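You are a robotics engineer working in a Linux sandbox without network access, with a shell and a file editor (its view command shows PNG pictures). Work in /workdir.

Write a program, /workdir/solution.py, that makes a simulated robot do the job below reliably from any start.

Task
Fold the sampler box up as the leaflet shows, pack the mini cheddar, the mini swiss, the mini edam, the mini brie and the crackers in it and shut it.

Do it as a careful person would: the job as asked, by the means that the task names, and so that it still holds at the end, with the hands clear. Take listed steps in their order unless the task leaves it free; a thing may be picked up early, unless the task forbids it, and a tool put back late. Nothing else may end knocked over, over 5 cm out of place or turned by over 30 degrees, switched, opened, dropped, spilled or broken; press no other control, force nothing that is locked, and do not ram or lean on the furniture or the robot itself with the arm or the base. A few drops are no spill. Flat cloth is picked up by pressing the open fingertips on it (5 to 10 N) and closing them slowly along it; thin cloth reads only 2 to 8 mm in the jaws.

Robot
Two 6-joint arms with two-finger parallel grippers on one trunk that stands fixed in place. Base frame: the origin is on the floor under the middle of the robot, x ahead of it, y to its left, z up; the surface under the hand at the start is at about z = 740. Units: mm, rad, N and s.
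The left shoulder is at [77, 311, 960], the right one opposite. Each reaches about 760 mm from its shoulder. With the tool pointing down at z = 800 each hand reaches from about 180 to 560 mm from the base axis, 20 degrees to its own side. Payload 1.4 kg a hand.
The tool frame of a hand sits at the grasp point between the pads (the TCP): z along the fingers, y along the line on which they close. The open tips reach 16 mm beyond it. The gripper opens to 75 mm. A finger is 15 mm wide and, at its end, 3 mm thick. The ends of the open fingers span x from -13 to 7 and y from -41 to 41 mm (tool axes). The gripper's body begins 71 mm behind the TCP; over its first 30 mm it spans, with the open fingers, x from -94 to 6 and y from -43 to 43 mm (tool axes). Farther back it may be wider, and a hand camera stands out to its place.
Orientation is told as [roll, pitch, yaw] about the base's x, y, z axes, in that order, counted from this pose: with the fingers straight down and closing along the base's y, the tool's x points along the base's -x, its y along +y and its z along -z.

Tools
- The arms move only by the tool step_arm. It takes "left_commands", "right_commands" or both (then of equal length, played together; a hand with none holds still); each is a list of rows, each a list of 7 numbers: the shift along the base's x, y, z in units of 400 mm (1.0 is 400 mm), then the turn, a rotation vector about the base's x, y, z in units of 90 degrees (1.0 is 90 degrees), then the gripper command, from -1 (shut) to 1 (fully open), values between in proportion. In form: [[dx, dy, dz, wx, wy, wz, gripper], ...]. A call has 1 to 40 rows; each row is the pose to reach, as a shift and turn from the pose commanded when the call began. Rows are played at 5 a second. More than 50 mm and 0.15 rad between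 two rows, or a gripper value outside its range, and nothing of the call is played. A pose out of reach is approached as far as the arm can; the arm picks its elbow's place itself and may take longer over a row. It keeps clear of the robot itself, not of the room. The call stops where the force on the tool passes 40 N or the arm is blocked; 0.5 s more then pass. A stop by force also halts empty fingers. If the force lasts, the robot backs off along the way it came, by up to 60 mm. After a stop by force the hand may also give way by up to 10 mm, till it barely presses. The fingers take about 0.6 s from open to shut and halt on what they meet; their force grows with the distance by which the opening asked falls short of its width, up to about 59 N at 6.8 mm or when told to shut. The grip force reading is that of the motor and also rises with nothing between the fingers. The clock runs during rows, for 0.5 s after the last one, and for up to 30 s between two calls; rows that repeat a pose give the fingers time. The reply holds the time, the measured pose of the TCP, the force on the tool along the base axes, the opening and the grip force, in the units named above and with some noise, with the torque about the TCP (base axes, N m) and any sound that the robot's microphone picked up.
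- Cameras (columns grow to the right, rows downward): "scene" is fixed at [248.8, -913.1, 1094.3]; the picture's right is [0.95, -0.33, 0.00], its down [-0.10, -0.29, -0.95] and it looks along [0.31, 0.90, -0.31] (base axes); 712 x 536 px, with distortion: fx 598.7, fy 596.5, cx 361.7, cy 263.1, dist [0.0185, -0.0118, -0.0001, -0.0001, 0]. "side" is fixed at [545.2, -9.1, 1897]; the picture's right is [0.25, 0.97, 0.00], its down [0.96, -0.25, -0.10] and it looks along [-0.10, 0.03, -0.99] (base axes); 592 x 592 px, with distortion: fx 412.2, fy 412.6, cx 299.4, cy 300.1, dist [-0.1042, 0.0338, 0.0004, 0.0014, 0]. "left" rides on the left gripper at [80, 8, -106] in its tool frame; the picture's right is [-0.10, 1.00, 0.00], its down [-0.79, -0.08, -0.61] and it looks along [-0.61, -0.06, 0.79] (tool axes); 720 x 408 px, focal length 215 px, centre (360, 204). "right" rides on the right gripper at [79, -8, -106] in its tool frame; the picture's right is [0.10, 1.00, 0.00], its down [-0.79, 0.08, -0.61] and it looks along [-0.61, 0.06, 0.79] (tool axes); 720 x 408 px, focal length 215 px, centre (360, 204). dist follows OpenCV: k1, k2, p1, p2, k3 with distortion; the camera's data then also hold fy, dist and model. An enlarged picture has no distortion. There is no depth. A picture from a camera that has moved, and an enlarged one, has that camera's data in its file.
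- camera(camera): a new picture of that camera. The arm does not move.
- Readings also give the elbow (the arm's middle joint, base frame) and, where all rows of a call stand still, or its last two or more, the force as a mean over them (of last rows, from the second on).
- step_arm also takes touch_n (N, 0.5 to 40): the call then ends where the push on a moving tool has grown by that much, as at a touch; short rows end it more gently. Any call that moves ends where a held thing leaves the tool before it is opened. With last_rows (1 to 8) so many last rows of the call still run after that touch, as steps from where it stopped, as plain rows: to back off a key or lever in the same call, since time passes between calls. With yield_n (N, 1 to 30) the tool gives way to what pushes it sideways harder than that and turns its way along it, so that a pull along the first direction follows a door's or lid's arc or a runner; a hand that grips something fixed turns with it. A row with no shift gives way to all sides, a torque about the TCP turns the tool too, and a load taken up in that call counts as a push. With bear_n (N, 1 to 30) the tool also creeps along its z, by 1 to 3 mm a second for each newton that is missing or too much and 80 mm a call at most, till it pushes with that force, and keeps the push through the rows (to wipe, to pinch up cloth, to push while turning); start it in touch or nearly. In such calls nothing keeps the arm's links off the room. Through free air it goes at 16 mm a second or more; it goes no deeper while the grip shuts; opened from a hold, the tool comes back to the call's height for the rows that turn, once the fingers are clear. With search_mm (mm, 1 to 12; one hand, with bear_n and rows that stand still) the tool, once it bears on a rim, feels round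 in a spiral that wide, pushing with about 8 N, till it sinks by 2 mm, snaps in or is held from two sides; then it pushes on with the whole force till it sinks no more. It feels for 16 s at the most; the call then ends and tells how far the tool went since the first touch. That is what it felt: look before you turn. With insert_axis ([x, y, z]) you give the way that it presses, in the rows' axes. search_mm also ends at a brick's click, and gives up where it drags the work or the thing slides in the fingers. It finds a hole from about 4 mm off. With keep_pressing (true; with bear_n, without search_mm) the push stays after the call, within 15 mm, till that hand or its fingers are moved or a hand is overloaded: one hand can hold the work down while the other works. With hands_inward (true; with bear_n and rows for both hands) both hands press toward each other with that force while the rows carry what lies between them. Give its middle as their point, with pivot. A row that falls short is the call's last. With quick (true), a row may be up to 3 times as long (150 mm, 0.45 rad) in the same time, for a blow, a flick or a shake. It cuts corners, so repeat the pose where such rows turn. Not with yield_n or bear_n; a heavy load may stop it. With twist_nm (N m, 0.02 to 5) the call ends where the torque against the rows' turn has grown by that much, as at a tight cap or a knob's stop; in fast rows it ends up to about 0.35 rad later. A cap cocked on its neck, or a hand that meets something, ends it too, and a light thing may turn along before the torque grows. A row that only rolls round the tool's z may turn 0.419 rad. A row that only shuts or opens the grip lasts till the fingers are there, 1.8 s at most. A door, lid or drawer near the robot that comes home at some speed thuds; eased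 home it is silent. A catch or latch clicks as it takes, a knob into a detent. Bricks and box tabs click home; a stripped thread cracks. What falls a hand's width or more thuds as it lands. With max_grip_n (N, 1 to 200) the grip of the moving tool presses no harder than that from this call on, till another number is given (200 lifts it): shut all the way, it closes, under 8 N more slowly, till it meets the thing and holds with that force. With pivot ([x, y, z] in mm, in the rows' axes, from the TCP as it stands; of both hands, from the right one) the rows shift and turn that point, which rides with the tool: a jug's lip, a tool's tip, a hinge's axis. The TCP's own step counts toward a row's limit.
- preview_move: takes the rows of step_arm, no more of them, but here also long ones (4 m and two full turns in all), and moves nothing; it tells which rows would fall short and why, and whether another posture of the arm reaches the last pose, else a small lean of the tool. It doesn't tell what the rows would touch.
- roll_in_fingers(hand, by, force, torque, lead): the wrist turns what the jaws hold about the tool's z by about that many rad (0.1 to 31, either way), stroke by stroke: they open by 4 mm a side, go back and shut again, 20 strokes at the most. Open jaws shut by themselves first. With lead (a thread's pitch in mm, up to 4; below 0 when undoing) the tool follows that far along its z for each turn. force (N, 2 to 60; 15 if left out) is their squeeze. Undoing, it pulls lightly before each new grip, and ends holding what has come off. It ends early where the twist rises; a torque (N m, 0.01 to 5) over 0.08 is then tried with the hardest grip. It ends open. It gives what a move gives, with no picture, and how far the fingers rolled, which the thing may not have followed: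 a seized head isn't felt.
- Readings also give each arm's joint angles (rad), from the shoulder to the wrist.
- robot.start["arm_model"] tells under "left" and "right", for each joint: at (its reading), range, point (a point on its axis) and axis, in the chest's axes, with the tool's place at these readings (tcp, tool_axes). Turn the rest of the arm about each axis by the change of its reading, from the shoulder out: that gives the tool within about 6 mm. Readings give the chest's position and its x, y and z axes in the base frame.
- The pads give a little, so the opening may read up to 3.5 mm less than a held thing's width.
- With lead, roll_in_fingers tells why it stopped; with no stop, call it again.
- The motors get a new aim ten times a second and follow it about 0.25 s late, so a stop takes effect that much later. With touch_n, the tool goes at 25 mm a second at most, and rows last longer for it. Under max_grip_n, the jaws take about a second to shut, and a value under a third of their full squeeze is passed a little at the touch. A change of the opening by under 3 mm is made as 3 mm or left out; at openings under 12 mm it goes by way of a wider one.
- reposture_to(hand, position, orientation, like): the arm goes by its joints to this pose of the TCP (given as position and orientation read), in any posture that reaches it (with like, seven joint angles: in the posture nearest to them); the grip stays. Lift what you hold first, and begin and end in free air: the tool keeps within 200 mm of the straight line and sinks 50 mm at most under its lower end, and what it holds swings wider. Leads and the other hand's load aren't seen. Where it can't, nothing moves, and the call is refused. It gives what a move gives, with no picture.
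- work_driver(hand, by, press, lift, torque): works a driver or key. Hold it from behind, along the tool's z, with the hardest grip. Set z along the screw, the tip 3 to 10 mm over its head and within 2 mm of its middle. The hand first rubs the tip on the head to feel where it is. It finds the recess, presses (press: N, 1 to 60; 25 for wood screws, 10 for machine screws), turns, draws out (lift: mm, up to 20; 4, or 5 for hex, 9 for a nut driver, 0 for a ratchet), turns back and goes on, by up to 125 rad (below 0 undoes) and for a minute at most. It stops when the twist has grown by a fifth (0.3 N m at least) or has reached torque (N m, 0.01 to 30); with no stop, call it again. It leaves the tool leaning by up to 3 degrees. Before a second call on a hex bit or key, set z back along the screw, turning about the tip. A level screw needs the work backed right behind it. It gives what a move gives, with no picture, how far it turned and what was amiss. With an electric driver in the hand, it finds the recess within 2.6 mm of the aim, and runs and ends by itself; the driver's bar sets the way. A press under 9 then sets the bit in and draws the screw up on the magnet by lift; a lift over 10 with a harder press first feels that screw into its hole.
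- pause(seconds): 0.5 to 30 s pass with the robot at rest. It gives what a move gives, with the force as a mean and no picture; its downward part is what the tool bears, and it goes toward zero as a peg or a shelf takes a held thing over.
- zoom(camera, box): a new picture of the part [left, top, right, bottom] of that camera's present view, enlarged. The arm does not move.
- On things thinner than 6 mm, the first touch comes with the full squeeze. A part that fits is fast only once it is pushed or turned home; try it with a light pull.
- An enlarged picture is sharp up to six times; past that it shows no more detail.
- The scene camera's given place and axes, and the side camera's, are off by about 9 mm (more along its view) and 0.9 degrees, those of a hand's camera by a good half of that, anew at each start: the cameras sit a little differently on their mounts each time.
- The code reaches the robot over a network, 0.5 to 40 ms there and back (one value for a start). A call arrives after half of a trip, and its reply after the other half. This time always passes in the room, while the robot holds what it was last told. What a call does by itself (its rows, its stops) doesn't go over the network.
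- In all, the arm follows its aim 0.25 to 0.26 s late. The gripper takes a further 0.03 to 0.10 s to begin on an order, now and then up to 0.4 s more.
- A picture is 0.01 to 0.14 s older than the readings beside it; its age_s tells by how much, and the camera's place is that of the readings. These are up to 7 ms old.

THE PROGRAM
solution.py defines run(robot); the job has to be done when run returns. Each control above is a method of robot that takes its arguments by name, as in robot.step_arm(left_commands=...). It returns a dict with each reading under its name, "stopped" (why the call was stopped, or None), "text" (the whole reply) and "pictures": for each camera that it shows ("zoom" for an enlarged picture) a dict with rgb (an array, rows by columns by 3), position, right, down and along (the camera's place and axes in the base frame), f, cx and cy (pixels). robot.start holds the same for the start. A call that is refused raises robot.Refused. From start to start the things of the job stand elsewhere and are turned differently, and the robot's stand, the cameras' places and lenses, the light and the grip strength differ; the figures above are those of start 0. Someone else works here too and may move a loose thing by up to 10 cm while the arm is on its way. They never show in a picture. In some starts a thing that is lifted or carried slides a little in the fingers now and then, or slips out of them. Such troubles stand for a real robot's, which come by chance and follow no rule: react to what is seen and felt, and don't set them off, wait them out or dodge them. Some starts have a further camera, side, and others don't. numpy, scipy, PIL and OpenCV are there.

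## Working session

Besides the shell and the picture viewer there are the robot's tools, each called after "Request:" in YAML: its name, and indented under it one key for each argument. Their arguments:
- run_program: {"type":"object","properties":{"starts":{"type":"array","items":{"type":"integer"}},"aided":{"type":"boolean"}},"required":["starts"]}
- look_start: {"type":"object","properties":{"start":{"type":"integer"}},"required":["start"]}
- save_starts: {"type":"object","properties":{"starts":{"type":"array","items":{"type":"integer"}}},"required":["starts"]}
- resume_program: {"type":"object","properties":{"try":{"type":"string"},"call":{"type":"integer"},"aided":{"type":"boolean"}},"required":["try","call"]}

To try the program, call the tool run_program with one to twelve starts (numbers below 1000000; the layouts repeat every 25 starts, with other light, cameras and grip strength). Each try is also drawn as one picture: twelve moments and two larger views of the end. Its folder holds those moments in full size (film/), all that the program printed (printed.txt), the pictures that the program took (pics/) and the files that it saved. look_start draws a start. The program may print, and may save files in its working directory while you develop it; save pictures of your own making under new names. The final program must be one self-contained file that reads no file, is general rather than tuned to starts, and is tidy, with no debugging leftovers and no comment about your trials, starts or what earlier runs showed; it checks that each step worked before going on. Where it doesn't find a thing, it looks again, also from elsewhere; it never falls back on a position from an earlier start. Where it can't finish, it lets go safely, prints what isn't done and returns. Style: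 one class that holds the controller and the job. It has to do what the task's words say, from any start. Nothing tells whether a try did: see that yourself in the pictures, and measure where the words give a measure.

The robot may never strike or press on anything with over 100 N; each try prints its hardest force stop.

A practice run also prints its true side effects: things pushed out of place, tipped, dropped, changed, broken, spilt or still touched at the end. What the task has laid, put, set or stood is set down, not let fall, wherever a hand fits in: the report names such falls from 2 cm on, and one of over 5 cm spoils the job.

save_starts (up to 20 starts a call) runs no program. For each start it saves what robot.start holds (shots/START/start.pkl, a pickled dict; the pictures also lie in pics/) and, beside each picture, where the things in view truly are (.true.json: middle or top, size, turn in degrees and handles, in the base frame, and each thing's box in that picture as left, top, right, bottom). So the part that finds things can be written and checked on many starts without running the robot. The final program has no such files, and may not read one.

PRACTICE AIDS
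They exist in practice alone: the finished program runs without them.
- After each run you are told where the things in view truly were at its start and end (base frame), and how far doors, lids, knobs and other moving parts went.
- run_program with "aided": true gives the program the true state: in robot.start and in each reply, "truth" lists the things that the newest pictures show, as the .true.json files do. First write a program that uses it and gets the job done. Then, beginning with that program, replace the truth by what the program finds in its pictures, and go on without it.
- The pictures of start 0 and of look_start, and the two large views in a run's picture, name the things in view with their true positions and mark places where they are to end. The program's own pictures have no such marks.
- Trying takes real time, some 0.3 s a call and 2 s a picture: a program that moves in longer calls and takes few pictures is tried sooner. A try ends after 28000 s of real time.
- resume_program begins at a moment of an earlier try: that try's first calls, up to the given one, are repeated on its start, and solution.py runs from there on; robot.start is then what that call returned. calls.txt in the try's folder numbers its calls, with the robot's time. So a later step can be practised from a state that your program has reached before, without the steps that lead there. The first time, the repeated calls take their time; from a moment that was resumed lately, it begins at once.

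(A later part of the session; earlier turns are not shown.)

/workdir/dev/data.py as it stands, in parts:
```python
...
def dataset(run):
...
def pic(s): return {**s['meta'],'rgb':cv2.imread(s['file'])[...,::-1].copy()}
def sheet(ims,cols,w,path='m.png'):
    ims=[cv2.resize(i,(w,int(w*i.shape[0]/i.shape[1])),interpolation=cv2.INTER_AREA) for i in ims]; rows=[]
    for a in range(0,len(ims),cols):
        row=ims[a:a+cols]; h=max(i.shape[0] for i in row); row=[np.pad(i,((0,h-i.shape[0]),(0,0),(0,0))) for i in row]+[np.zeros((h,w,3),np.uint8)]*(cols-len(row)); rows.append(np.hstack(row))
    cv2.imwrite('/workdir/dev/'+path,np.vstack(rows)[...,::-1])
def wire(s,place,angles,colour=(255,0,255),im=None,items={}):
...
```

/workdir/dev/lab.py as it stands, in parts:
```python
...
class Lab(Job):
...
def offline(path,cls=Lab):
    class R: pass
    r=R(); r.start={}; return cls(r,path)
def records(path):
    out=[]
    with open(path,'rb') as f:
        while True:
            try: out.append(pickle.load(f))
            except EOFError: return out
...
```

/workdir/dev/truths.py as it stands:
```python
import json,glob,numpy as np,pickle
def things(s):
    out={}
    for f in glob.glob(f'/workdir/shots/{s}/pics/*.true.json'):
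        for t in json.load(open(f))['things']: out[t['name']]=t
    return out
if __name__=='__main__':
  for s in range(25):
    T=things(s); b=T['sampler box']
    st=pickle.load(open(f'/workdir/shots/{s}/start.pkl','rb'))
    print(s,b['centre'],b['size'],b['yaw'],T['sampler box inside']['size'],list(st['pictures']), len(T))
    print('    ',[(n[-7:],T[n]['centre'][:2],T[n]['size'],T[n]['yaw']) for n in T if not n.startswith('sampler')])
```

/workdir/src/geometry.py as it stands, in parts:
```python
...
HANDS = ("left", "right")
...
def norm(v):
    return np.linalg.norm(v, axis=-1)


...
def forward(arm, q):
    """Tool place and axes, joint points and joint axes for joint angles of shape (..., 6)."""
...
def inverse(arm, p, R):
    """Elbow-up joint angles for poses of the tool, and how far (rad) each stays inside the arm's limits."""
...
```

```bash
cd /workdir/dev; python - <<'EOF'
from data import *
ims=[]
for s in (0,1,5,11,24):
    for r in dataset(f'/workdir/runs/090_start{s}'):
        if r['kind']=='confirm' and r['item']:
            ims+=[pic(x)['rgb'] for x in r['shots'][:1]]; print(s,r['item'],r['shots'][0]['n'],end='; ')
fs=sorted(glob.glob('/workdir/runs/07[04]_start22/pics/*zoom*.png'))+sorted(glob.glob('/workdir/runs/068_start22/pics/*.png'))
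print(len(fs),fs[-12:])
sheet(ims[:12],6,220)
EOF
ls /workdir/runs/074_start22 /workdir/runs/070_start22 | head -40; cat f3.py
```

```text
0 swiss 180; 0 cheddar 222; 1 crackers 204; 1 crackers 222; 1 swiss 268; 1 swiss 304; 5 cheddar 928; 11 brie 1024; 24 edam 188; 24 edam 236; 24 brie 275; 107 ['/workdir/runs/068_start22/pics/1807_zoom.png', '/workdir/runs/068_start22/pics/1808_zoom.png', '/workdir/runs/068_start22/pics/1819_zoom.png', '/workdir/runs/068_start22/pics/1820_zoom.png', '/workdir/runs/068_start22/pics/1827_side.png', '/workdir/runs/068_start22/pics/1828_zoom.png', '/workdir/runs/068_start22/pics/1844_zoom.png', '/workdir/runs/068_start22/pics/1845_zoom.png', '/workdir/runs/068_start22/pics/1865_zoom.png', '/workdir/runs/068_start22/pics/1866_zoom.png', '/workdir/runs/068_start22/pics/1873_side.png', '/workdir/runs/068_start22/pics/1874_zoom.png']
/workdir/runs/070_start22:
calls.txt
film
film.png
log.pkl
pics
printed.txt
solution.py
state1832.pkl
state1895.pkl

/workdir/runs/074_start22:
calls.txt
film
film.png
log.pkl
pics
printed.txt
solution.py
state1211.pkl
state1247.pkl
state1265.pkl
state1295.pkl
state1335.pkl
state1373.pkl
state1413.pkl
state1451.pkl
state1495.pkl
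state1573.pkl
state1637.pkl
state1640.pkl
from f2 import *
from truths import things
F=pickle.load(open('furn.pkl','rb'))
def world(s,cls=Strokes):
    c=offline(s,cls); T=things(s); b=T['sampler box']; c.place=np.array([*b['centre'][:2],rad(b['yaw'])]); c.table=np.array(F[s][0]); c.furniture=[leaflet_block(np.ravel(F[s][1:]))]
    c.items={n.split()[-1]:np.r_[t['centre'][:2],rad(t['yaw'])] for n,t in T.items() if n.split()[-1] in ITEMS and 'goal' not in n}
    return c
fm=lambda p: f'{p.score:.1f}/{p.margin:.1f}' if p.score>0 else '-'
if __name__=='__main__':
  for s in range(25):
    c=world(s); out=[]
    for n in SIDES:
        d=c.supposing(items={})
        goal=np.array([400,10*-np.sign(np.cos(c.place[2])),c.place[2]+wrapped(np.pi*(np.cos(c.place[2])<0)-c.place[2])])
        out+=[n,fm(d.plan_lift(n)),fm(d.supposing(angles={**Z,n:22}).plan_fold(n,152)),'shift',fm(d.supposing(angles={**Z,n:82}).plan_slide(np.linspace(c.place,goal,4)))]
    print(s,np.round(c.place[:2]),round(np.degrees(c.place[2])),*out,'drag',fm(d.plan_slide(np.linspace(c.place,goal,4))),flush=True)
  c=offline(); ys=(-50,-10,30,70,110)
  for name,ang,f in STEPS[4:8]:
    print(name,*[f'\n {x} '+' '.join(fm(f(c.supposing(place=np.array([x,y,np.pi]),angles={**Z,**ang}))) for y in ys) for x in (380,400,420,440)])
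```

View /workdir/dev/m.png

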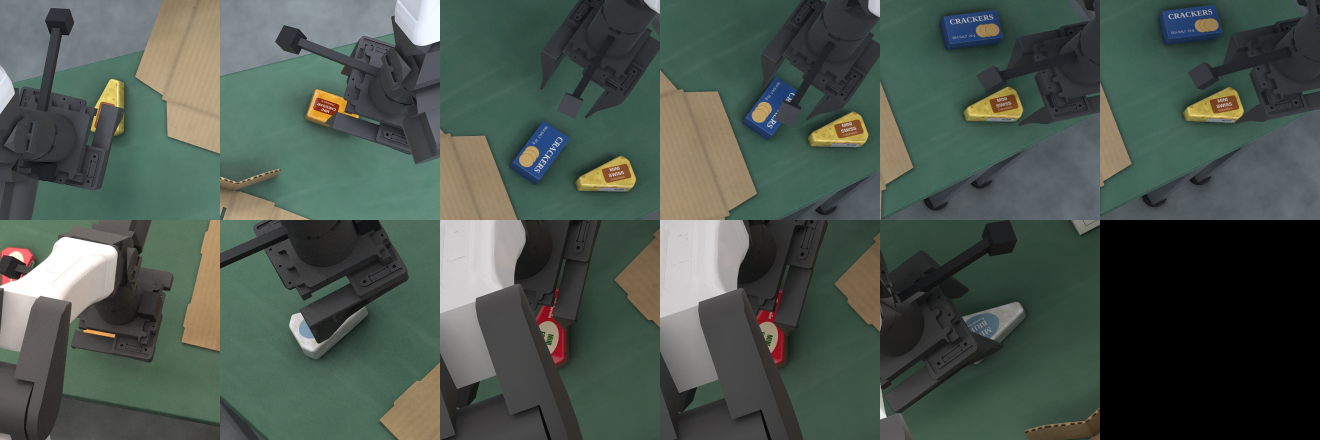

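```bash
cd /workdir/dev; python - <<'EOF'
from data import *
ims=[]
for s in (0,1,5,11,24):
    for r in dataset(f'/workdir/runs/090_start{s}'):
        if r['kind']=='confirm' and r['item']:
            x=r['shots'][1]; ims+=[wire(x,r['place'],r['angles'],items={r['item']:r['truth'][2][r['item']]})]
ims=[ims[i] for i in (0,1,3,6,7,8)]
ims+=[cv2.imread(f'/workdir/runs/068_start22/pics/{n}_zoom.png')[...,::-1] for n in (1865,1866,1874)]
sheet(ims,3,430)
EOF
```

```text
(no output)
```

View /workdir/dev/m.png

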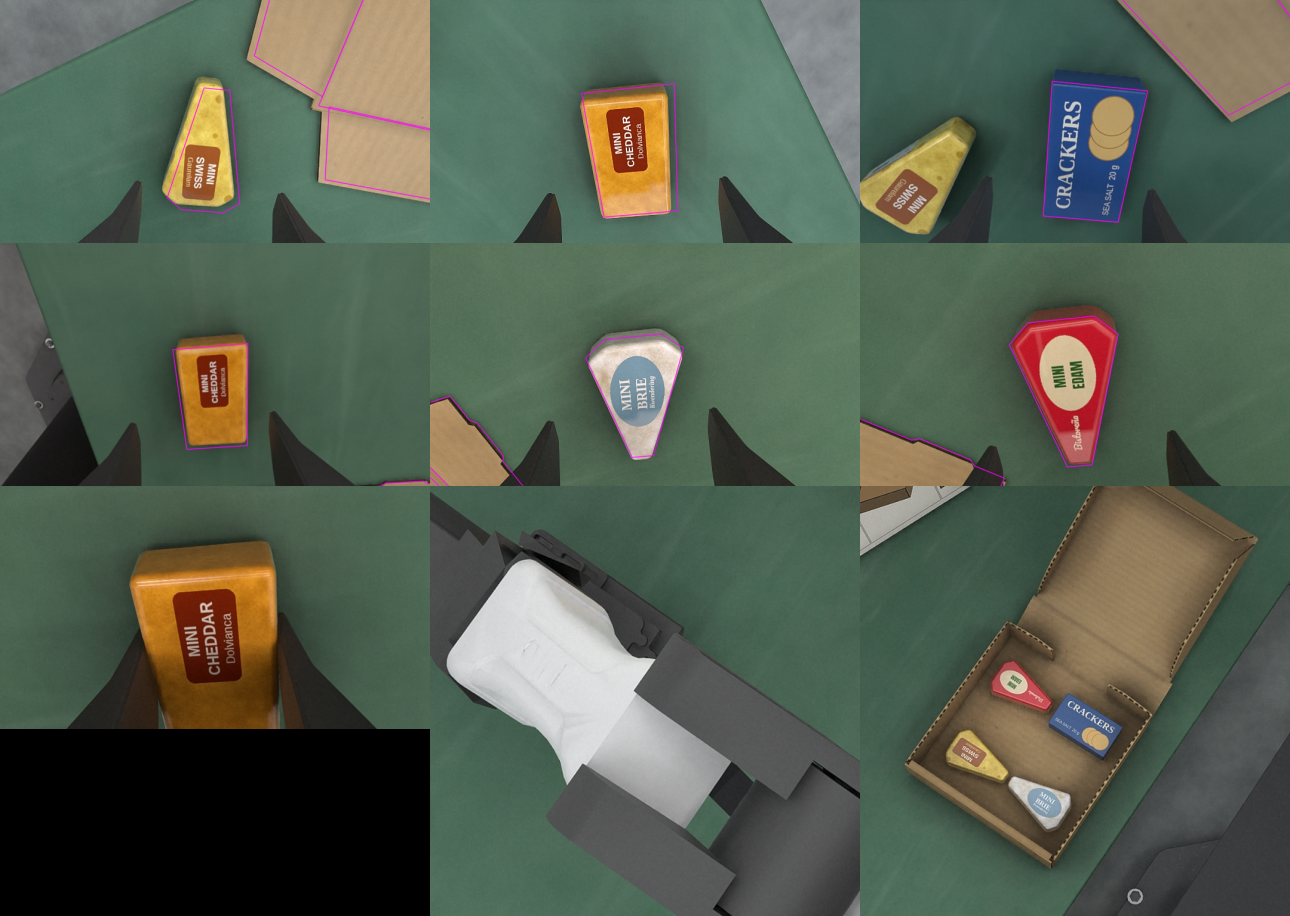

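```bash
cd /workdir/dev; cat mv.py; for a in "090_start1 left 372 425" "090_start16 left 246 280" "090_start0 left 288 326"; do echo "== $a"; python mv.py $a | cut -c1-170; done
```

```text
import sys; sys.path.insert(0,'/workdir/dev')
from lab import *
run,h,a,b=sys.argv[1],sys.argv[2],int(sys.argv[3]),int(sys.argv[4])
d=glob.glob(f'/workdir/runs/{run}*')[0]
c=offline(sorted(glob.glob(d+'/state*.pkl'),key=os.path.getmtime)[-1])
for m in records(d+'/moves.pkl'):
    if a<=m['n']<=b:
        A,o=frame_at(m['place']); x=m[h]; arm=c.arms[h]; q=x['q']+arm.offset+FLEX_PER_NM*gravity_torque(arm,x['q'])
        p,R=forward(arm,q)[:2]; tips=[(p+R@[0,s*x['gap']/2,15]-o)@A for s in (1,-1)]
        print(m['n'],'tips',*tips,'z',np.round(R[:,2]@A,2).tolist(),'F',x['F']@A,'push',x['push'][:3]@A,'lag',np.degrees(x['cmd']-x['q']),'gap %.0f'%x['gap'])
== 090_start1 left 372 425
== 090_start16 left 246 280
246 tips [ 108.  -373.8  266.3] [ 120.3 -335.9  271.2] z [-0.48, 0.27, -0.83] F [-2.  -1.3  0.7] push [0. 0. 0.] lag [ 94.5  51.  -24.6 -15.8  33.8  15.8] gap 40
253 tips [-159.3  -72.1   64. ] [-84.5 -72.8  67.5] z [0.05, 0.25, -0.97] F [ 4.5 -1.1  0.2] push [0. 0. 0.] lag [-59.1 -77.2  62.    3.7 -15.9  18.5] gap 75
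257 tips [-158.8  -75.    38. ] [-84.  -75.2  41.8] z [0.05, 0.25, -0.97] F [-0.9 -0.4  1.3] push [0. 0. 0.] lag [ 0.4 -0.1 -4.3  4.1  0.9 -0.9] gap 75
259 tips [-157.7  -76.3    5.2] [-82.9 -76.    8.8] z [0.05, 0.26, -0.96] F [-0.6  1.3  0.4] push [0. 0. 0.] lag [-0.1 -0.4 -2.9  5.2 -0.7 -0.5] gap 75
261 tips [-160.6  -78.3    7.4] [-85.8 -77.8  10.7] z [0.04, 0.25, -0.97] F [ 3.7 -2.   1.3] push [0. 0. 0.] lag [-0.3  1.   1.9 -1.6 -1.3  1. ] gap 75
263 tips [-159.9  -76.2    7.2] [-85.1 -75.8  10.9] z [0.05, 0.26, -0.96] F [-1.   0.8  1.5] push [0. 0. 0.] lag [-0.2  1.4 -1.1  0.6  1.4  0.7] gap 75
265 tips [-159.7  -73.6    2. ] [-84.9 -73.7   5.2] z [0.04, 0.26, -0.96] F [-0.9 -0.6  3.4] push [0. 0. 0.] lag [-0.4  0.6  0.1  0.5 -0.9  0.5] gap 75
267 tips [-157.8  -75.6   -5.4] [-83.4 -75.7  -1.9] z [0.05, 0.24, -0.97] F [ 5.2  0.2 28.9] push [  0.   0. -27.] lag [ 0.   1.   0.5 -0.4 -1.2  0.2] gap 74
269 tips [-146.4  -74.9   -2.8] [-84.1 -75.1  -0.1] z [0.04, 0.26, -0.97] F [-2.6  0.3 25.4] push [  0.   0. -27.] lag [ 0.  12.4 -0.8 -1.2  1.7 -1.5] gap 62
271 tips [-125.7  -76.6   12.4] [-84.7 -76.5   2. ] z [-0.24, 0.25, -0.94] F [ 2.1  1.8 21.5] push [  0.   0. -23.] lag [ -3.1  24.2 -28.5  28.3  -7.3  -3.2] gap 42
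273 tips [-161.5  -76.4   13.5] [-87.1 -76.2   4.7] z [-0.11, 0.26, -0.96] F [ 2.1 -0.8  5.9] push [ 0.  0. -4.] lag [  2.6  -2.   21.5 -12.9   4.6   2.3] gap 75
275 tips [-160.6  -77.2   -5.7] [-85.8 -77.1  -2.3] z [0.04, 0.26, -0.97] F [ 2.9 -0.9 29.1] push [  0.   0. -27.] lag [  1.1  -7.9  18.  -15.6   3.3   0.1] gap 75
277 tips [-147.3  -75.7   -2.4] [-86.2 -75.5  -0.1] z [0.04, 0.26, -0.97] F [-2.3  0.8 24.6] push [  0.   0. -27.] lag [-0.7 12.5 -0.9 -0.8  0.8 -2.9] gap 61
279 tips [-115.4  -75.8   18.7] [-81.1 -76.3  -0.8] z [-0.47, 0.26, -0.84] F [-2.   0.5 19.2] push [  0.   0. -23.] lag [ -6.1  30.8 -49.3  56.5 -12.2  -1.2] gap 40
== 090_start0 left 288 326
288 tips [ 107.5 -375.6  266.1] [ 119.9 -337.6  270.7] z [-0.49, 0.26, -0.83] F [-1.4  0.1  0.3] push [0. 0. 0.] lag [ 91.9  54.  -29.  -10.8  30.4  14.1] gap 40
295 tips [-159.5  -70.3   63.5] [-84.7 -71.   66.9] z [0.05, 0.25, -0.97] F [ 4.  -2.2 -0.3] push [0. 0. 0.] lag [-58.2 -76.9  61.4   4.3 -15.5  17.7] gap 75
299 tips [-158.1  -75.8   36.8] [-83.3 -75.7  40.5] z [0.05, 0.25, -0.97] F [0.  0.4 1.8] push [0. 0. 0.] lag [ 0.5  0.2 -5.   4.3  0.8 -0.8] gap 75
301 tips [-161.  -76.    8.] [-86.2 -75.7  11.3] z [0.04, 0.26, -0.96] F [0.4 0.8 1.3] push [0. 0. 0.] lag [-0.2 -1.  -1.4  3.8 -0.5 -0.3] gap 75
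303 tips [-158.5  -74.8    7.2] [-83.7 -75.5  10.8] z [0.05, 0.26, -0.97] F [ 1.  -1.6  1.5] push [0. 0. 0.] lag [-0.7  1.4  0.7 -1.4 -1.1 -0.3] gap 75
305 tips [-157.3  -75.3    6.9] [-82.5 -75.1  11. ] z [0.05, 0.25, -0.97] F [ 2.3 -1.3  1.2] push [0. 0. 0.] lag [ 0.2  1.4  0.6  0.4  0.8 -1.1] gap 75
307 tips [-160.3  -73.8    8.4] [-85.4 -73.7  11.7] z [0.04, 0.26, -0.97] F [ 3.3 -1.6  0.3] push [0. 0. 0.] lag [ 0.3  1.4 -0.3  0.3  0.6  0.6] gap 75
309 tips [-161.   -72.4    7.6] [-86.2 -73.   10.3] z [0.04, 0.26, -0.96] F [-1.2  1.2  0.6] push [0. 0. 0.] lag [ 0.3  1.1 -1.  -0.5  0.4 -0.3] gap 75
311 tips [-160.4  -73.3    3. ] [-85.6 -73.7   5.9] z [0.04, 0.26, -0.96] F [ 0.5 -0.3  1.5] push [0. 0. 0.] lag [ 0.5  0.4  0.2 -0.1  0.4 -0.6] gap 75
313 tips [-157.4  -78.    -6. ] [-83.  -78.3  -2.3] z [0.05, 0.22, -0.97] F [ 5.4 -0.3 28.9] push [  0.   0. -27.] lag [-0.2  0.5  1.2 -1.5 -1.7  0.4] gap 74
315 tips [-148.6  -77.5   -0.7] [-85.7 -77.4   1.8] z [0.04, 0.25, -0.97] F [-2.6  0.5 25.2] push [  0.   0. -27.] lag [ 0.1 12.3  0.1 -1.1  2.6 -1.1] gap 63
317 tips [-142.1  -76.1   18.7] [-82.5 -76.3   2.9] z [-0.25, 0.26, -0.93] F [-1.5  0.2 21.6] push [  0.   0. -23.] lag [ -3.4  23.7 -27.   27.9  -7.1  -2.1] gap 62
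319 tips [-163.6  -75.6   15. ] [-89.8 -75.6   5.4] z [-0.12, 0.26, -0.96] F [ 3.5 -0.9  5. ] push [ 0.  0. -4.] lag [  2.7  -1.9  21.5 -12.6   4.2   1.9] gap 74
321 tips [-160.5  -78.2   -6.3] [-86.1 -78.2  -2.7] z [0.05, 0.25, -0.97] F [ 3.5 -1.1 28.9] push [  0.   0. -27.] lag [  1.3  -8.1  18.8 -15.6   3.2   0.6] gap 74
323 tips [-148.1  -75.    -0.5] [-88.1 -75.2   1.8] z [0.04, 0.26, -0.96] F [-3.2 -0.6 26.5] push [  0.   0. -27.] lag [-0.4 12.3  0.2 -0.7  1.3 -2.1] gap 60
325 tips [-137.8  -75.8   33.5] [-91.3 -75.6   6.9] z [-0.48, 0.26, -0.84] F [ 2.6 -0.6  1.9] push [  0.   0. -23.] lag [ -5.3  30.  -44.1  52.1 -14.7  -1.9] gap 54
```

```bash
cd /workdir/dev; python - <<'EOF'
s=open('mv.py').read()
s=s.replace("d=glob.glob(f'/workdir/runs/{run}*')[0]","d=sorted(glob.glob(f'/workdir/runs/{run}*'),key=len)[0]")
s=s.replace("'lag',np.degrees(x['cmd']-x['q']),","'trim',np.degrees(x['trim']),")
s=s.replace("print(m['n'],'tips',*tips,'z',np.round(R[:,2]@A,2).tolist(),'F',x['F']@A,'push',x['push'][:3]@A,","i=lambda v:','.join('%.0f'%u for u in v); print(m['n'],*map(i,tips),'z',i(100*R[:,2]@A),'F',i(x['F']@A),'push',i(x['push'][:3]@A),").replace("np.degrees(x['trim'])","i(10*np.degrees(x['trim']))")
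open('mv.py','w').write(s)
EOF
for a in "090_start11 right 302 316" "090_start0 left 426 440" "090_start17 right 108 150"; do echo "== $a"; python mv.py $a | cut -c1-170; done
python - <<'EOF'
from data import *
ims=[]
def fail_pics(run,n):
    fs=sorted(glob.glob(f'/workdir/runs/{run}/pics/*zoom.png'),key=lambda f:int(os.path.basename(f).split('_')[0])); R=dataset('/workdir/runs/'+run)
    used={s['file'] for r in R for s in r['shots']}; last=[s['file'] for r in R for s in r['shots'] if s['n']<n and s['zoom']][-1]
    return [cv2.imread(f)[...,::-1] for f in fs[fs.index(last)+1:][:2]]
for run,n in (('090_start11',315),('090_start0',439),('090_start17',149)): ims+=fail_pics(run,n)
sheet([i[:int(i.shape[1]*.85)] for i in ims],3,470)
EOF
```

```text
== 090_start11 right 302 316
303 -75,77,69 -149,77,62 z 7,-51,-86 F 4,2,0 push 0,0,0 trim 0,0,0,0,0,0 gap 75
305 -62,85,23 -136,85,13 z 11,-49,-86 F 3,2,3 push 0,0,0 trim 1,30,-24,58,2,-6 gap 75
307 -62,85,16 -136,85,6 z 12,-49,-87 F 6,2,9 push 0,0,0 trim 1,30,-24,75,4,-4 gap 74
309 -61,84,17 -135,84,6 z 13,-48,-87 F 5,2,9 push 0,0,0 trim 2,31,-24,75,8,-4 gap 75
311 -62,83,17 -135,83,6 z 13,-48,-87 F 3,2,10 push 0,0,0 trim 3,31,-24,71,12,-4 gap 74
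313 -62,83,17 -136,84,6 z 13,-48,-87 F 3,2,11 push 0,0,0 trim 4,31,-24,63,15,-4 gap 74
315 -63,84,16 -137,85,5 z 13,-48,-87 F 6,2,12 push 0,0,0 trim 4,31,-24,57,18,-4 gap 74
== 090_start0 left 426 440
427 -141,-126,55 -160,-126,56 z -2,-0,-100 F 4,-1,0 push 0,0,0 trim 0,0,0,0,0,0 gap 19
429 -127,-131,19 -146,-131,18 z 4,-1,-100 F 1,-0,0 push 0,0,0 trim -2,30,-25,65,-3,-6 gap 19
431 -123,-133,3 -142,-133,2 z 8,-2,-100 F 4,-2,2 push 0,0,0 trim -3,30,-25,79,-5,-3 gap 19
433 -123,-132,3 -142,-133,2 z 8,-1,-100 F 4,0,3 push 0,0,0 trim -4,30,-25,87,-6,-3 gap 19
435 -122,-132,3 -141,-132,1 z 8,-1,-100 F 3,0,2 push 0,0,0 trim -4,30,-25,93,1,-6 gap 19
437 -121,-132,3 -140,-133,2 z 9,-2,-100 F 3,-1,1 push 0,0,0 trim -1,30,-25,100,5,-4 gap 19
439 -120,-133,3 -140,-133,2 z 8,-2,-100 F -0,-1,2 push 0,0,0 trim -0,30,-25,101,7,-9 gap 20
== 090_start17 right 108 150
109 -162,-76,69 -96,-76,104 z 40,49,-77 F 0,-0,1 push 0,0,0 trim 0,0,0,0,0,0 gap 75
111 -164,-77,38 -97,-77,72 z 40,49,-77 F -0,-1,1 push 0,0,0 trim -0,-3,-2,1,-1,-2 gap 75
113 -158,-75,8 -92,-75,43 z 41,50,-76 F -0,-0,0 push 0,0,0 trim -0,-1,-5,-3,-1,-2 gap 75
115 -159,-75,9 -93,-75,44 z 41,51,-76 F 1,1,-2 push 0,0,0 trim -0,-3,-5,-0,-1,-2 gap 75
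117 -160,-78,8 -94,-78,43 z 41,49,-77 F 0,-0,-2 push 0,0,0 trim -0,-3,-5,2,1,-2 gap 75
119 -157,-75,10 -92,-75,46 z 41,50,-76 F -1,1,0 push 0,0,0 trim -0,-3,-5,-3,-3,-2 gap 75
121 -161,-75,8 -94,-75,42 z 40,50,-77 F -1,-1,0 push 0,0,0 trim -0,-1,-5,-2,-3,1 gap 75
123 -119,-73,42 -60,-73,75 z 42,51,-75 F -5,0,-3 push 4,0,3 trim -0,-0,-5,-4,-3,0 gap 68
125 -97,-75,49 -45,-76,74 z 39,50,-77 F -7,-0,-3 push 6,0,1 trim -0,-0,-5,-4,-3,0 gap 58
127 -95,-74,51 -50,-74,73 z 38,51,-78 F -4,-2,-4 push 6,0,1 trim 2,-2,-5,11,-5,2 gap 50
129 -96,-73,51 -51,-73,73 z 37,51,-78 F -1,0,-3 push 6,0,1 trim 4,-4,-0,19,-6,7 gap 50
131 -89,-75,52 -47,-75,68 z 32,49,-81 F -7,-1,-1 push 6,-0,-1 trim 7,-5,3,26,-7,10 gap 44
133 -87,-75,52 -48,-75,67 z 31,50,-81 F -6,0,2 push 6,-0,-1 trim 3,-0,-0,34,-14,8 gap 42
135 -87,-75,52 -48,-75,67 z 31,51,-80 F -2,-0,2 push 6,-0,-1 trim 2,2,4,34,-19,6 gap 42
137 -79,-74,48 -39,-74,61 z 27,50,-82 F -6,-1,2 push 6,-0,-2 trim 3,3,7,34,-16,9 gap 42
139 -79,-75,48 -39,-75,61 z 27,51,-82 F -5,-1,3 push 6,-0,-2 trim 2,5,5,43,-17,8 gap 42
141 -79,-76,47 -40,-76,60 z 27,50,-82 F -2,0,3 push 6,-0,-2 trim 2,5,7,48,-16,8 gap 42
143 -80,-76,43 -40,-76,55 z 23,50,-83 F -4,1,3 push 5,-0,-3 trim 2,5,8,53,-14,10 gap 42
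145 -86,-77,33 -44,-76,40 z 14,50,-85 F -5,0,4 push 5,-0,-4 trim 1,6,4,59,-12,8 gap 42
147 -89,-78,32 -48,-78,38 z 13,50,-86 F -5,2,-2 push 5,-0,-4 trim -0,4,0,46,-4,7 gap 42
149 -88,-78,32 -47,-78,38 z 13,49,-86 F -4,2,-1 push 5,-0,-4 trim -2,-2,-3,25,6,6 gap 42
```

View /workdir/dev/m.png

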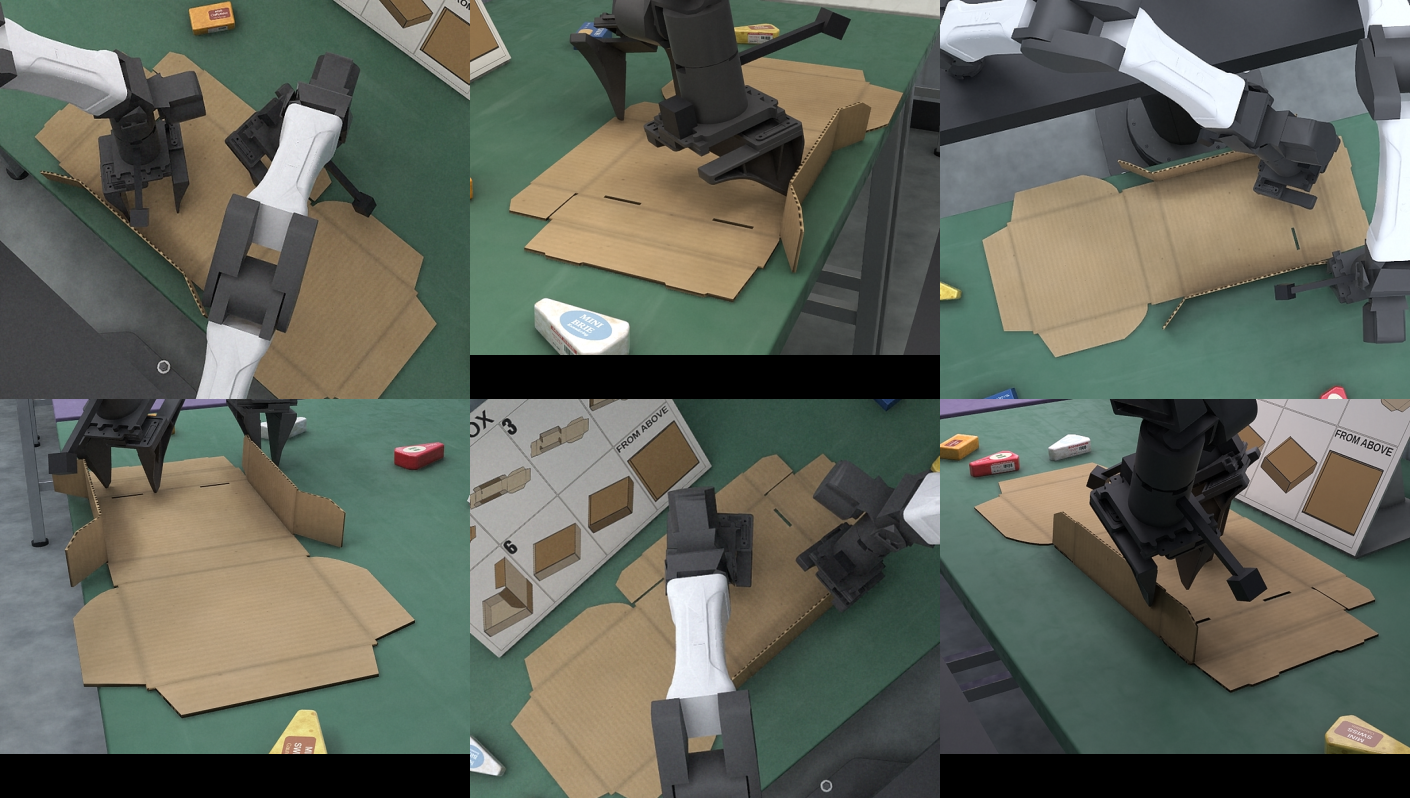

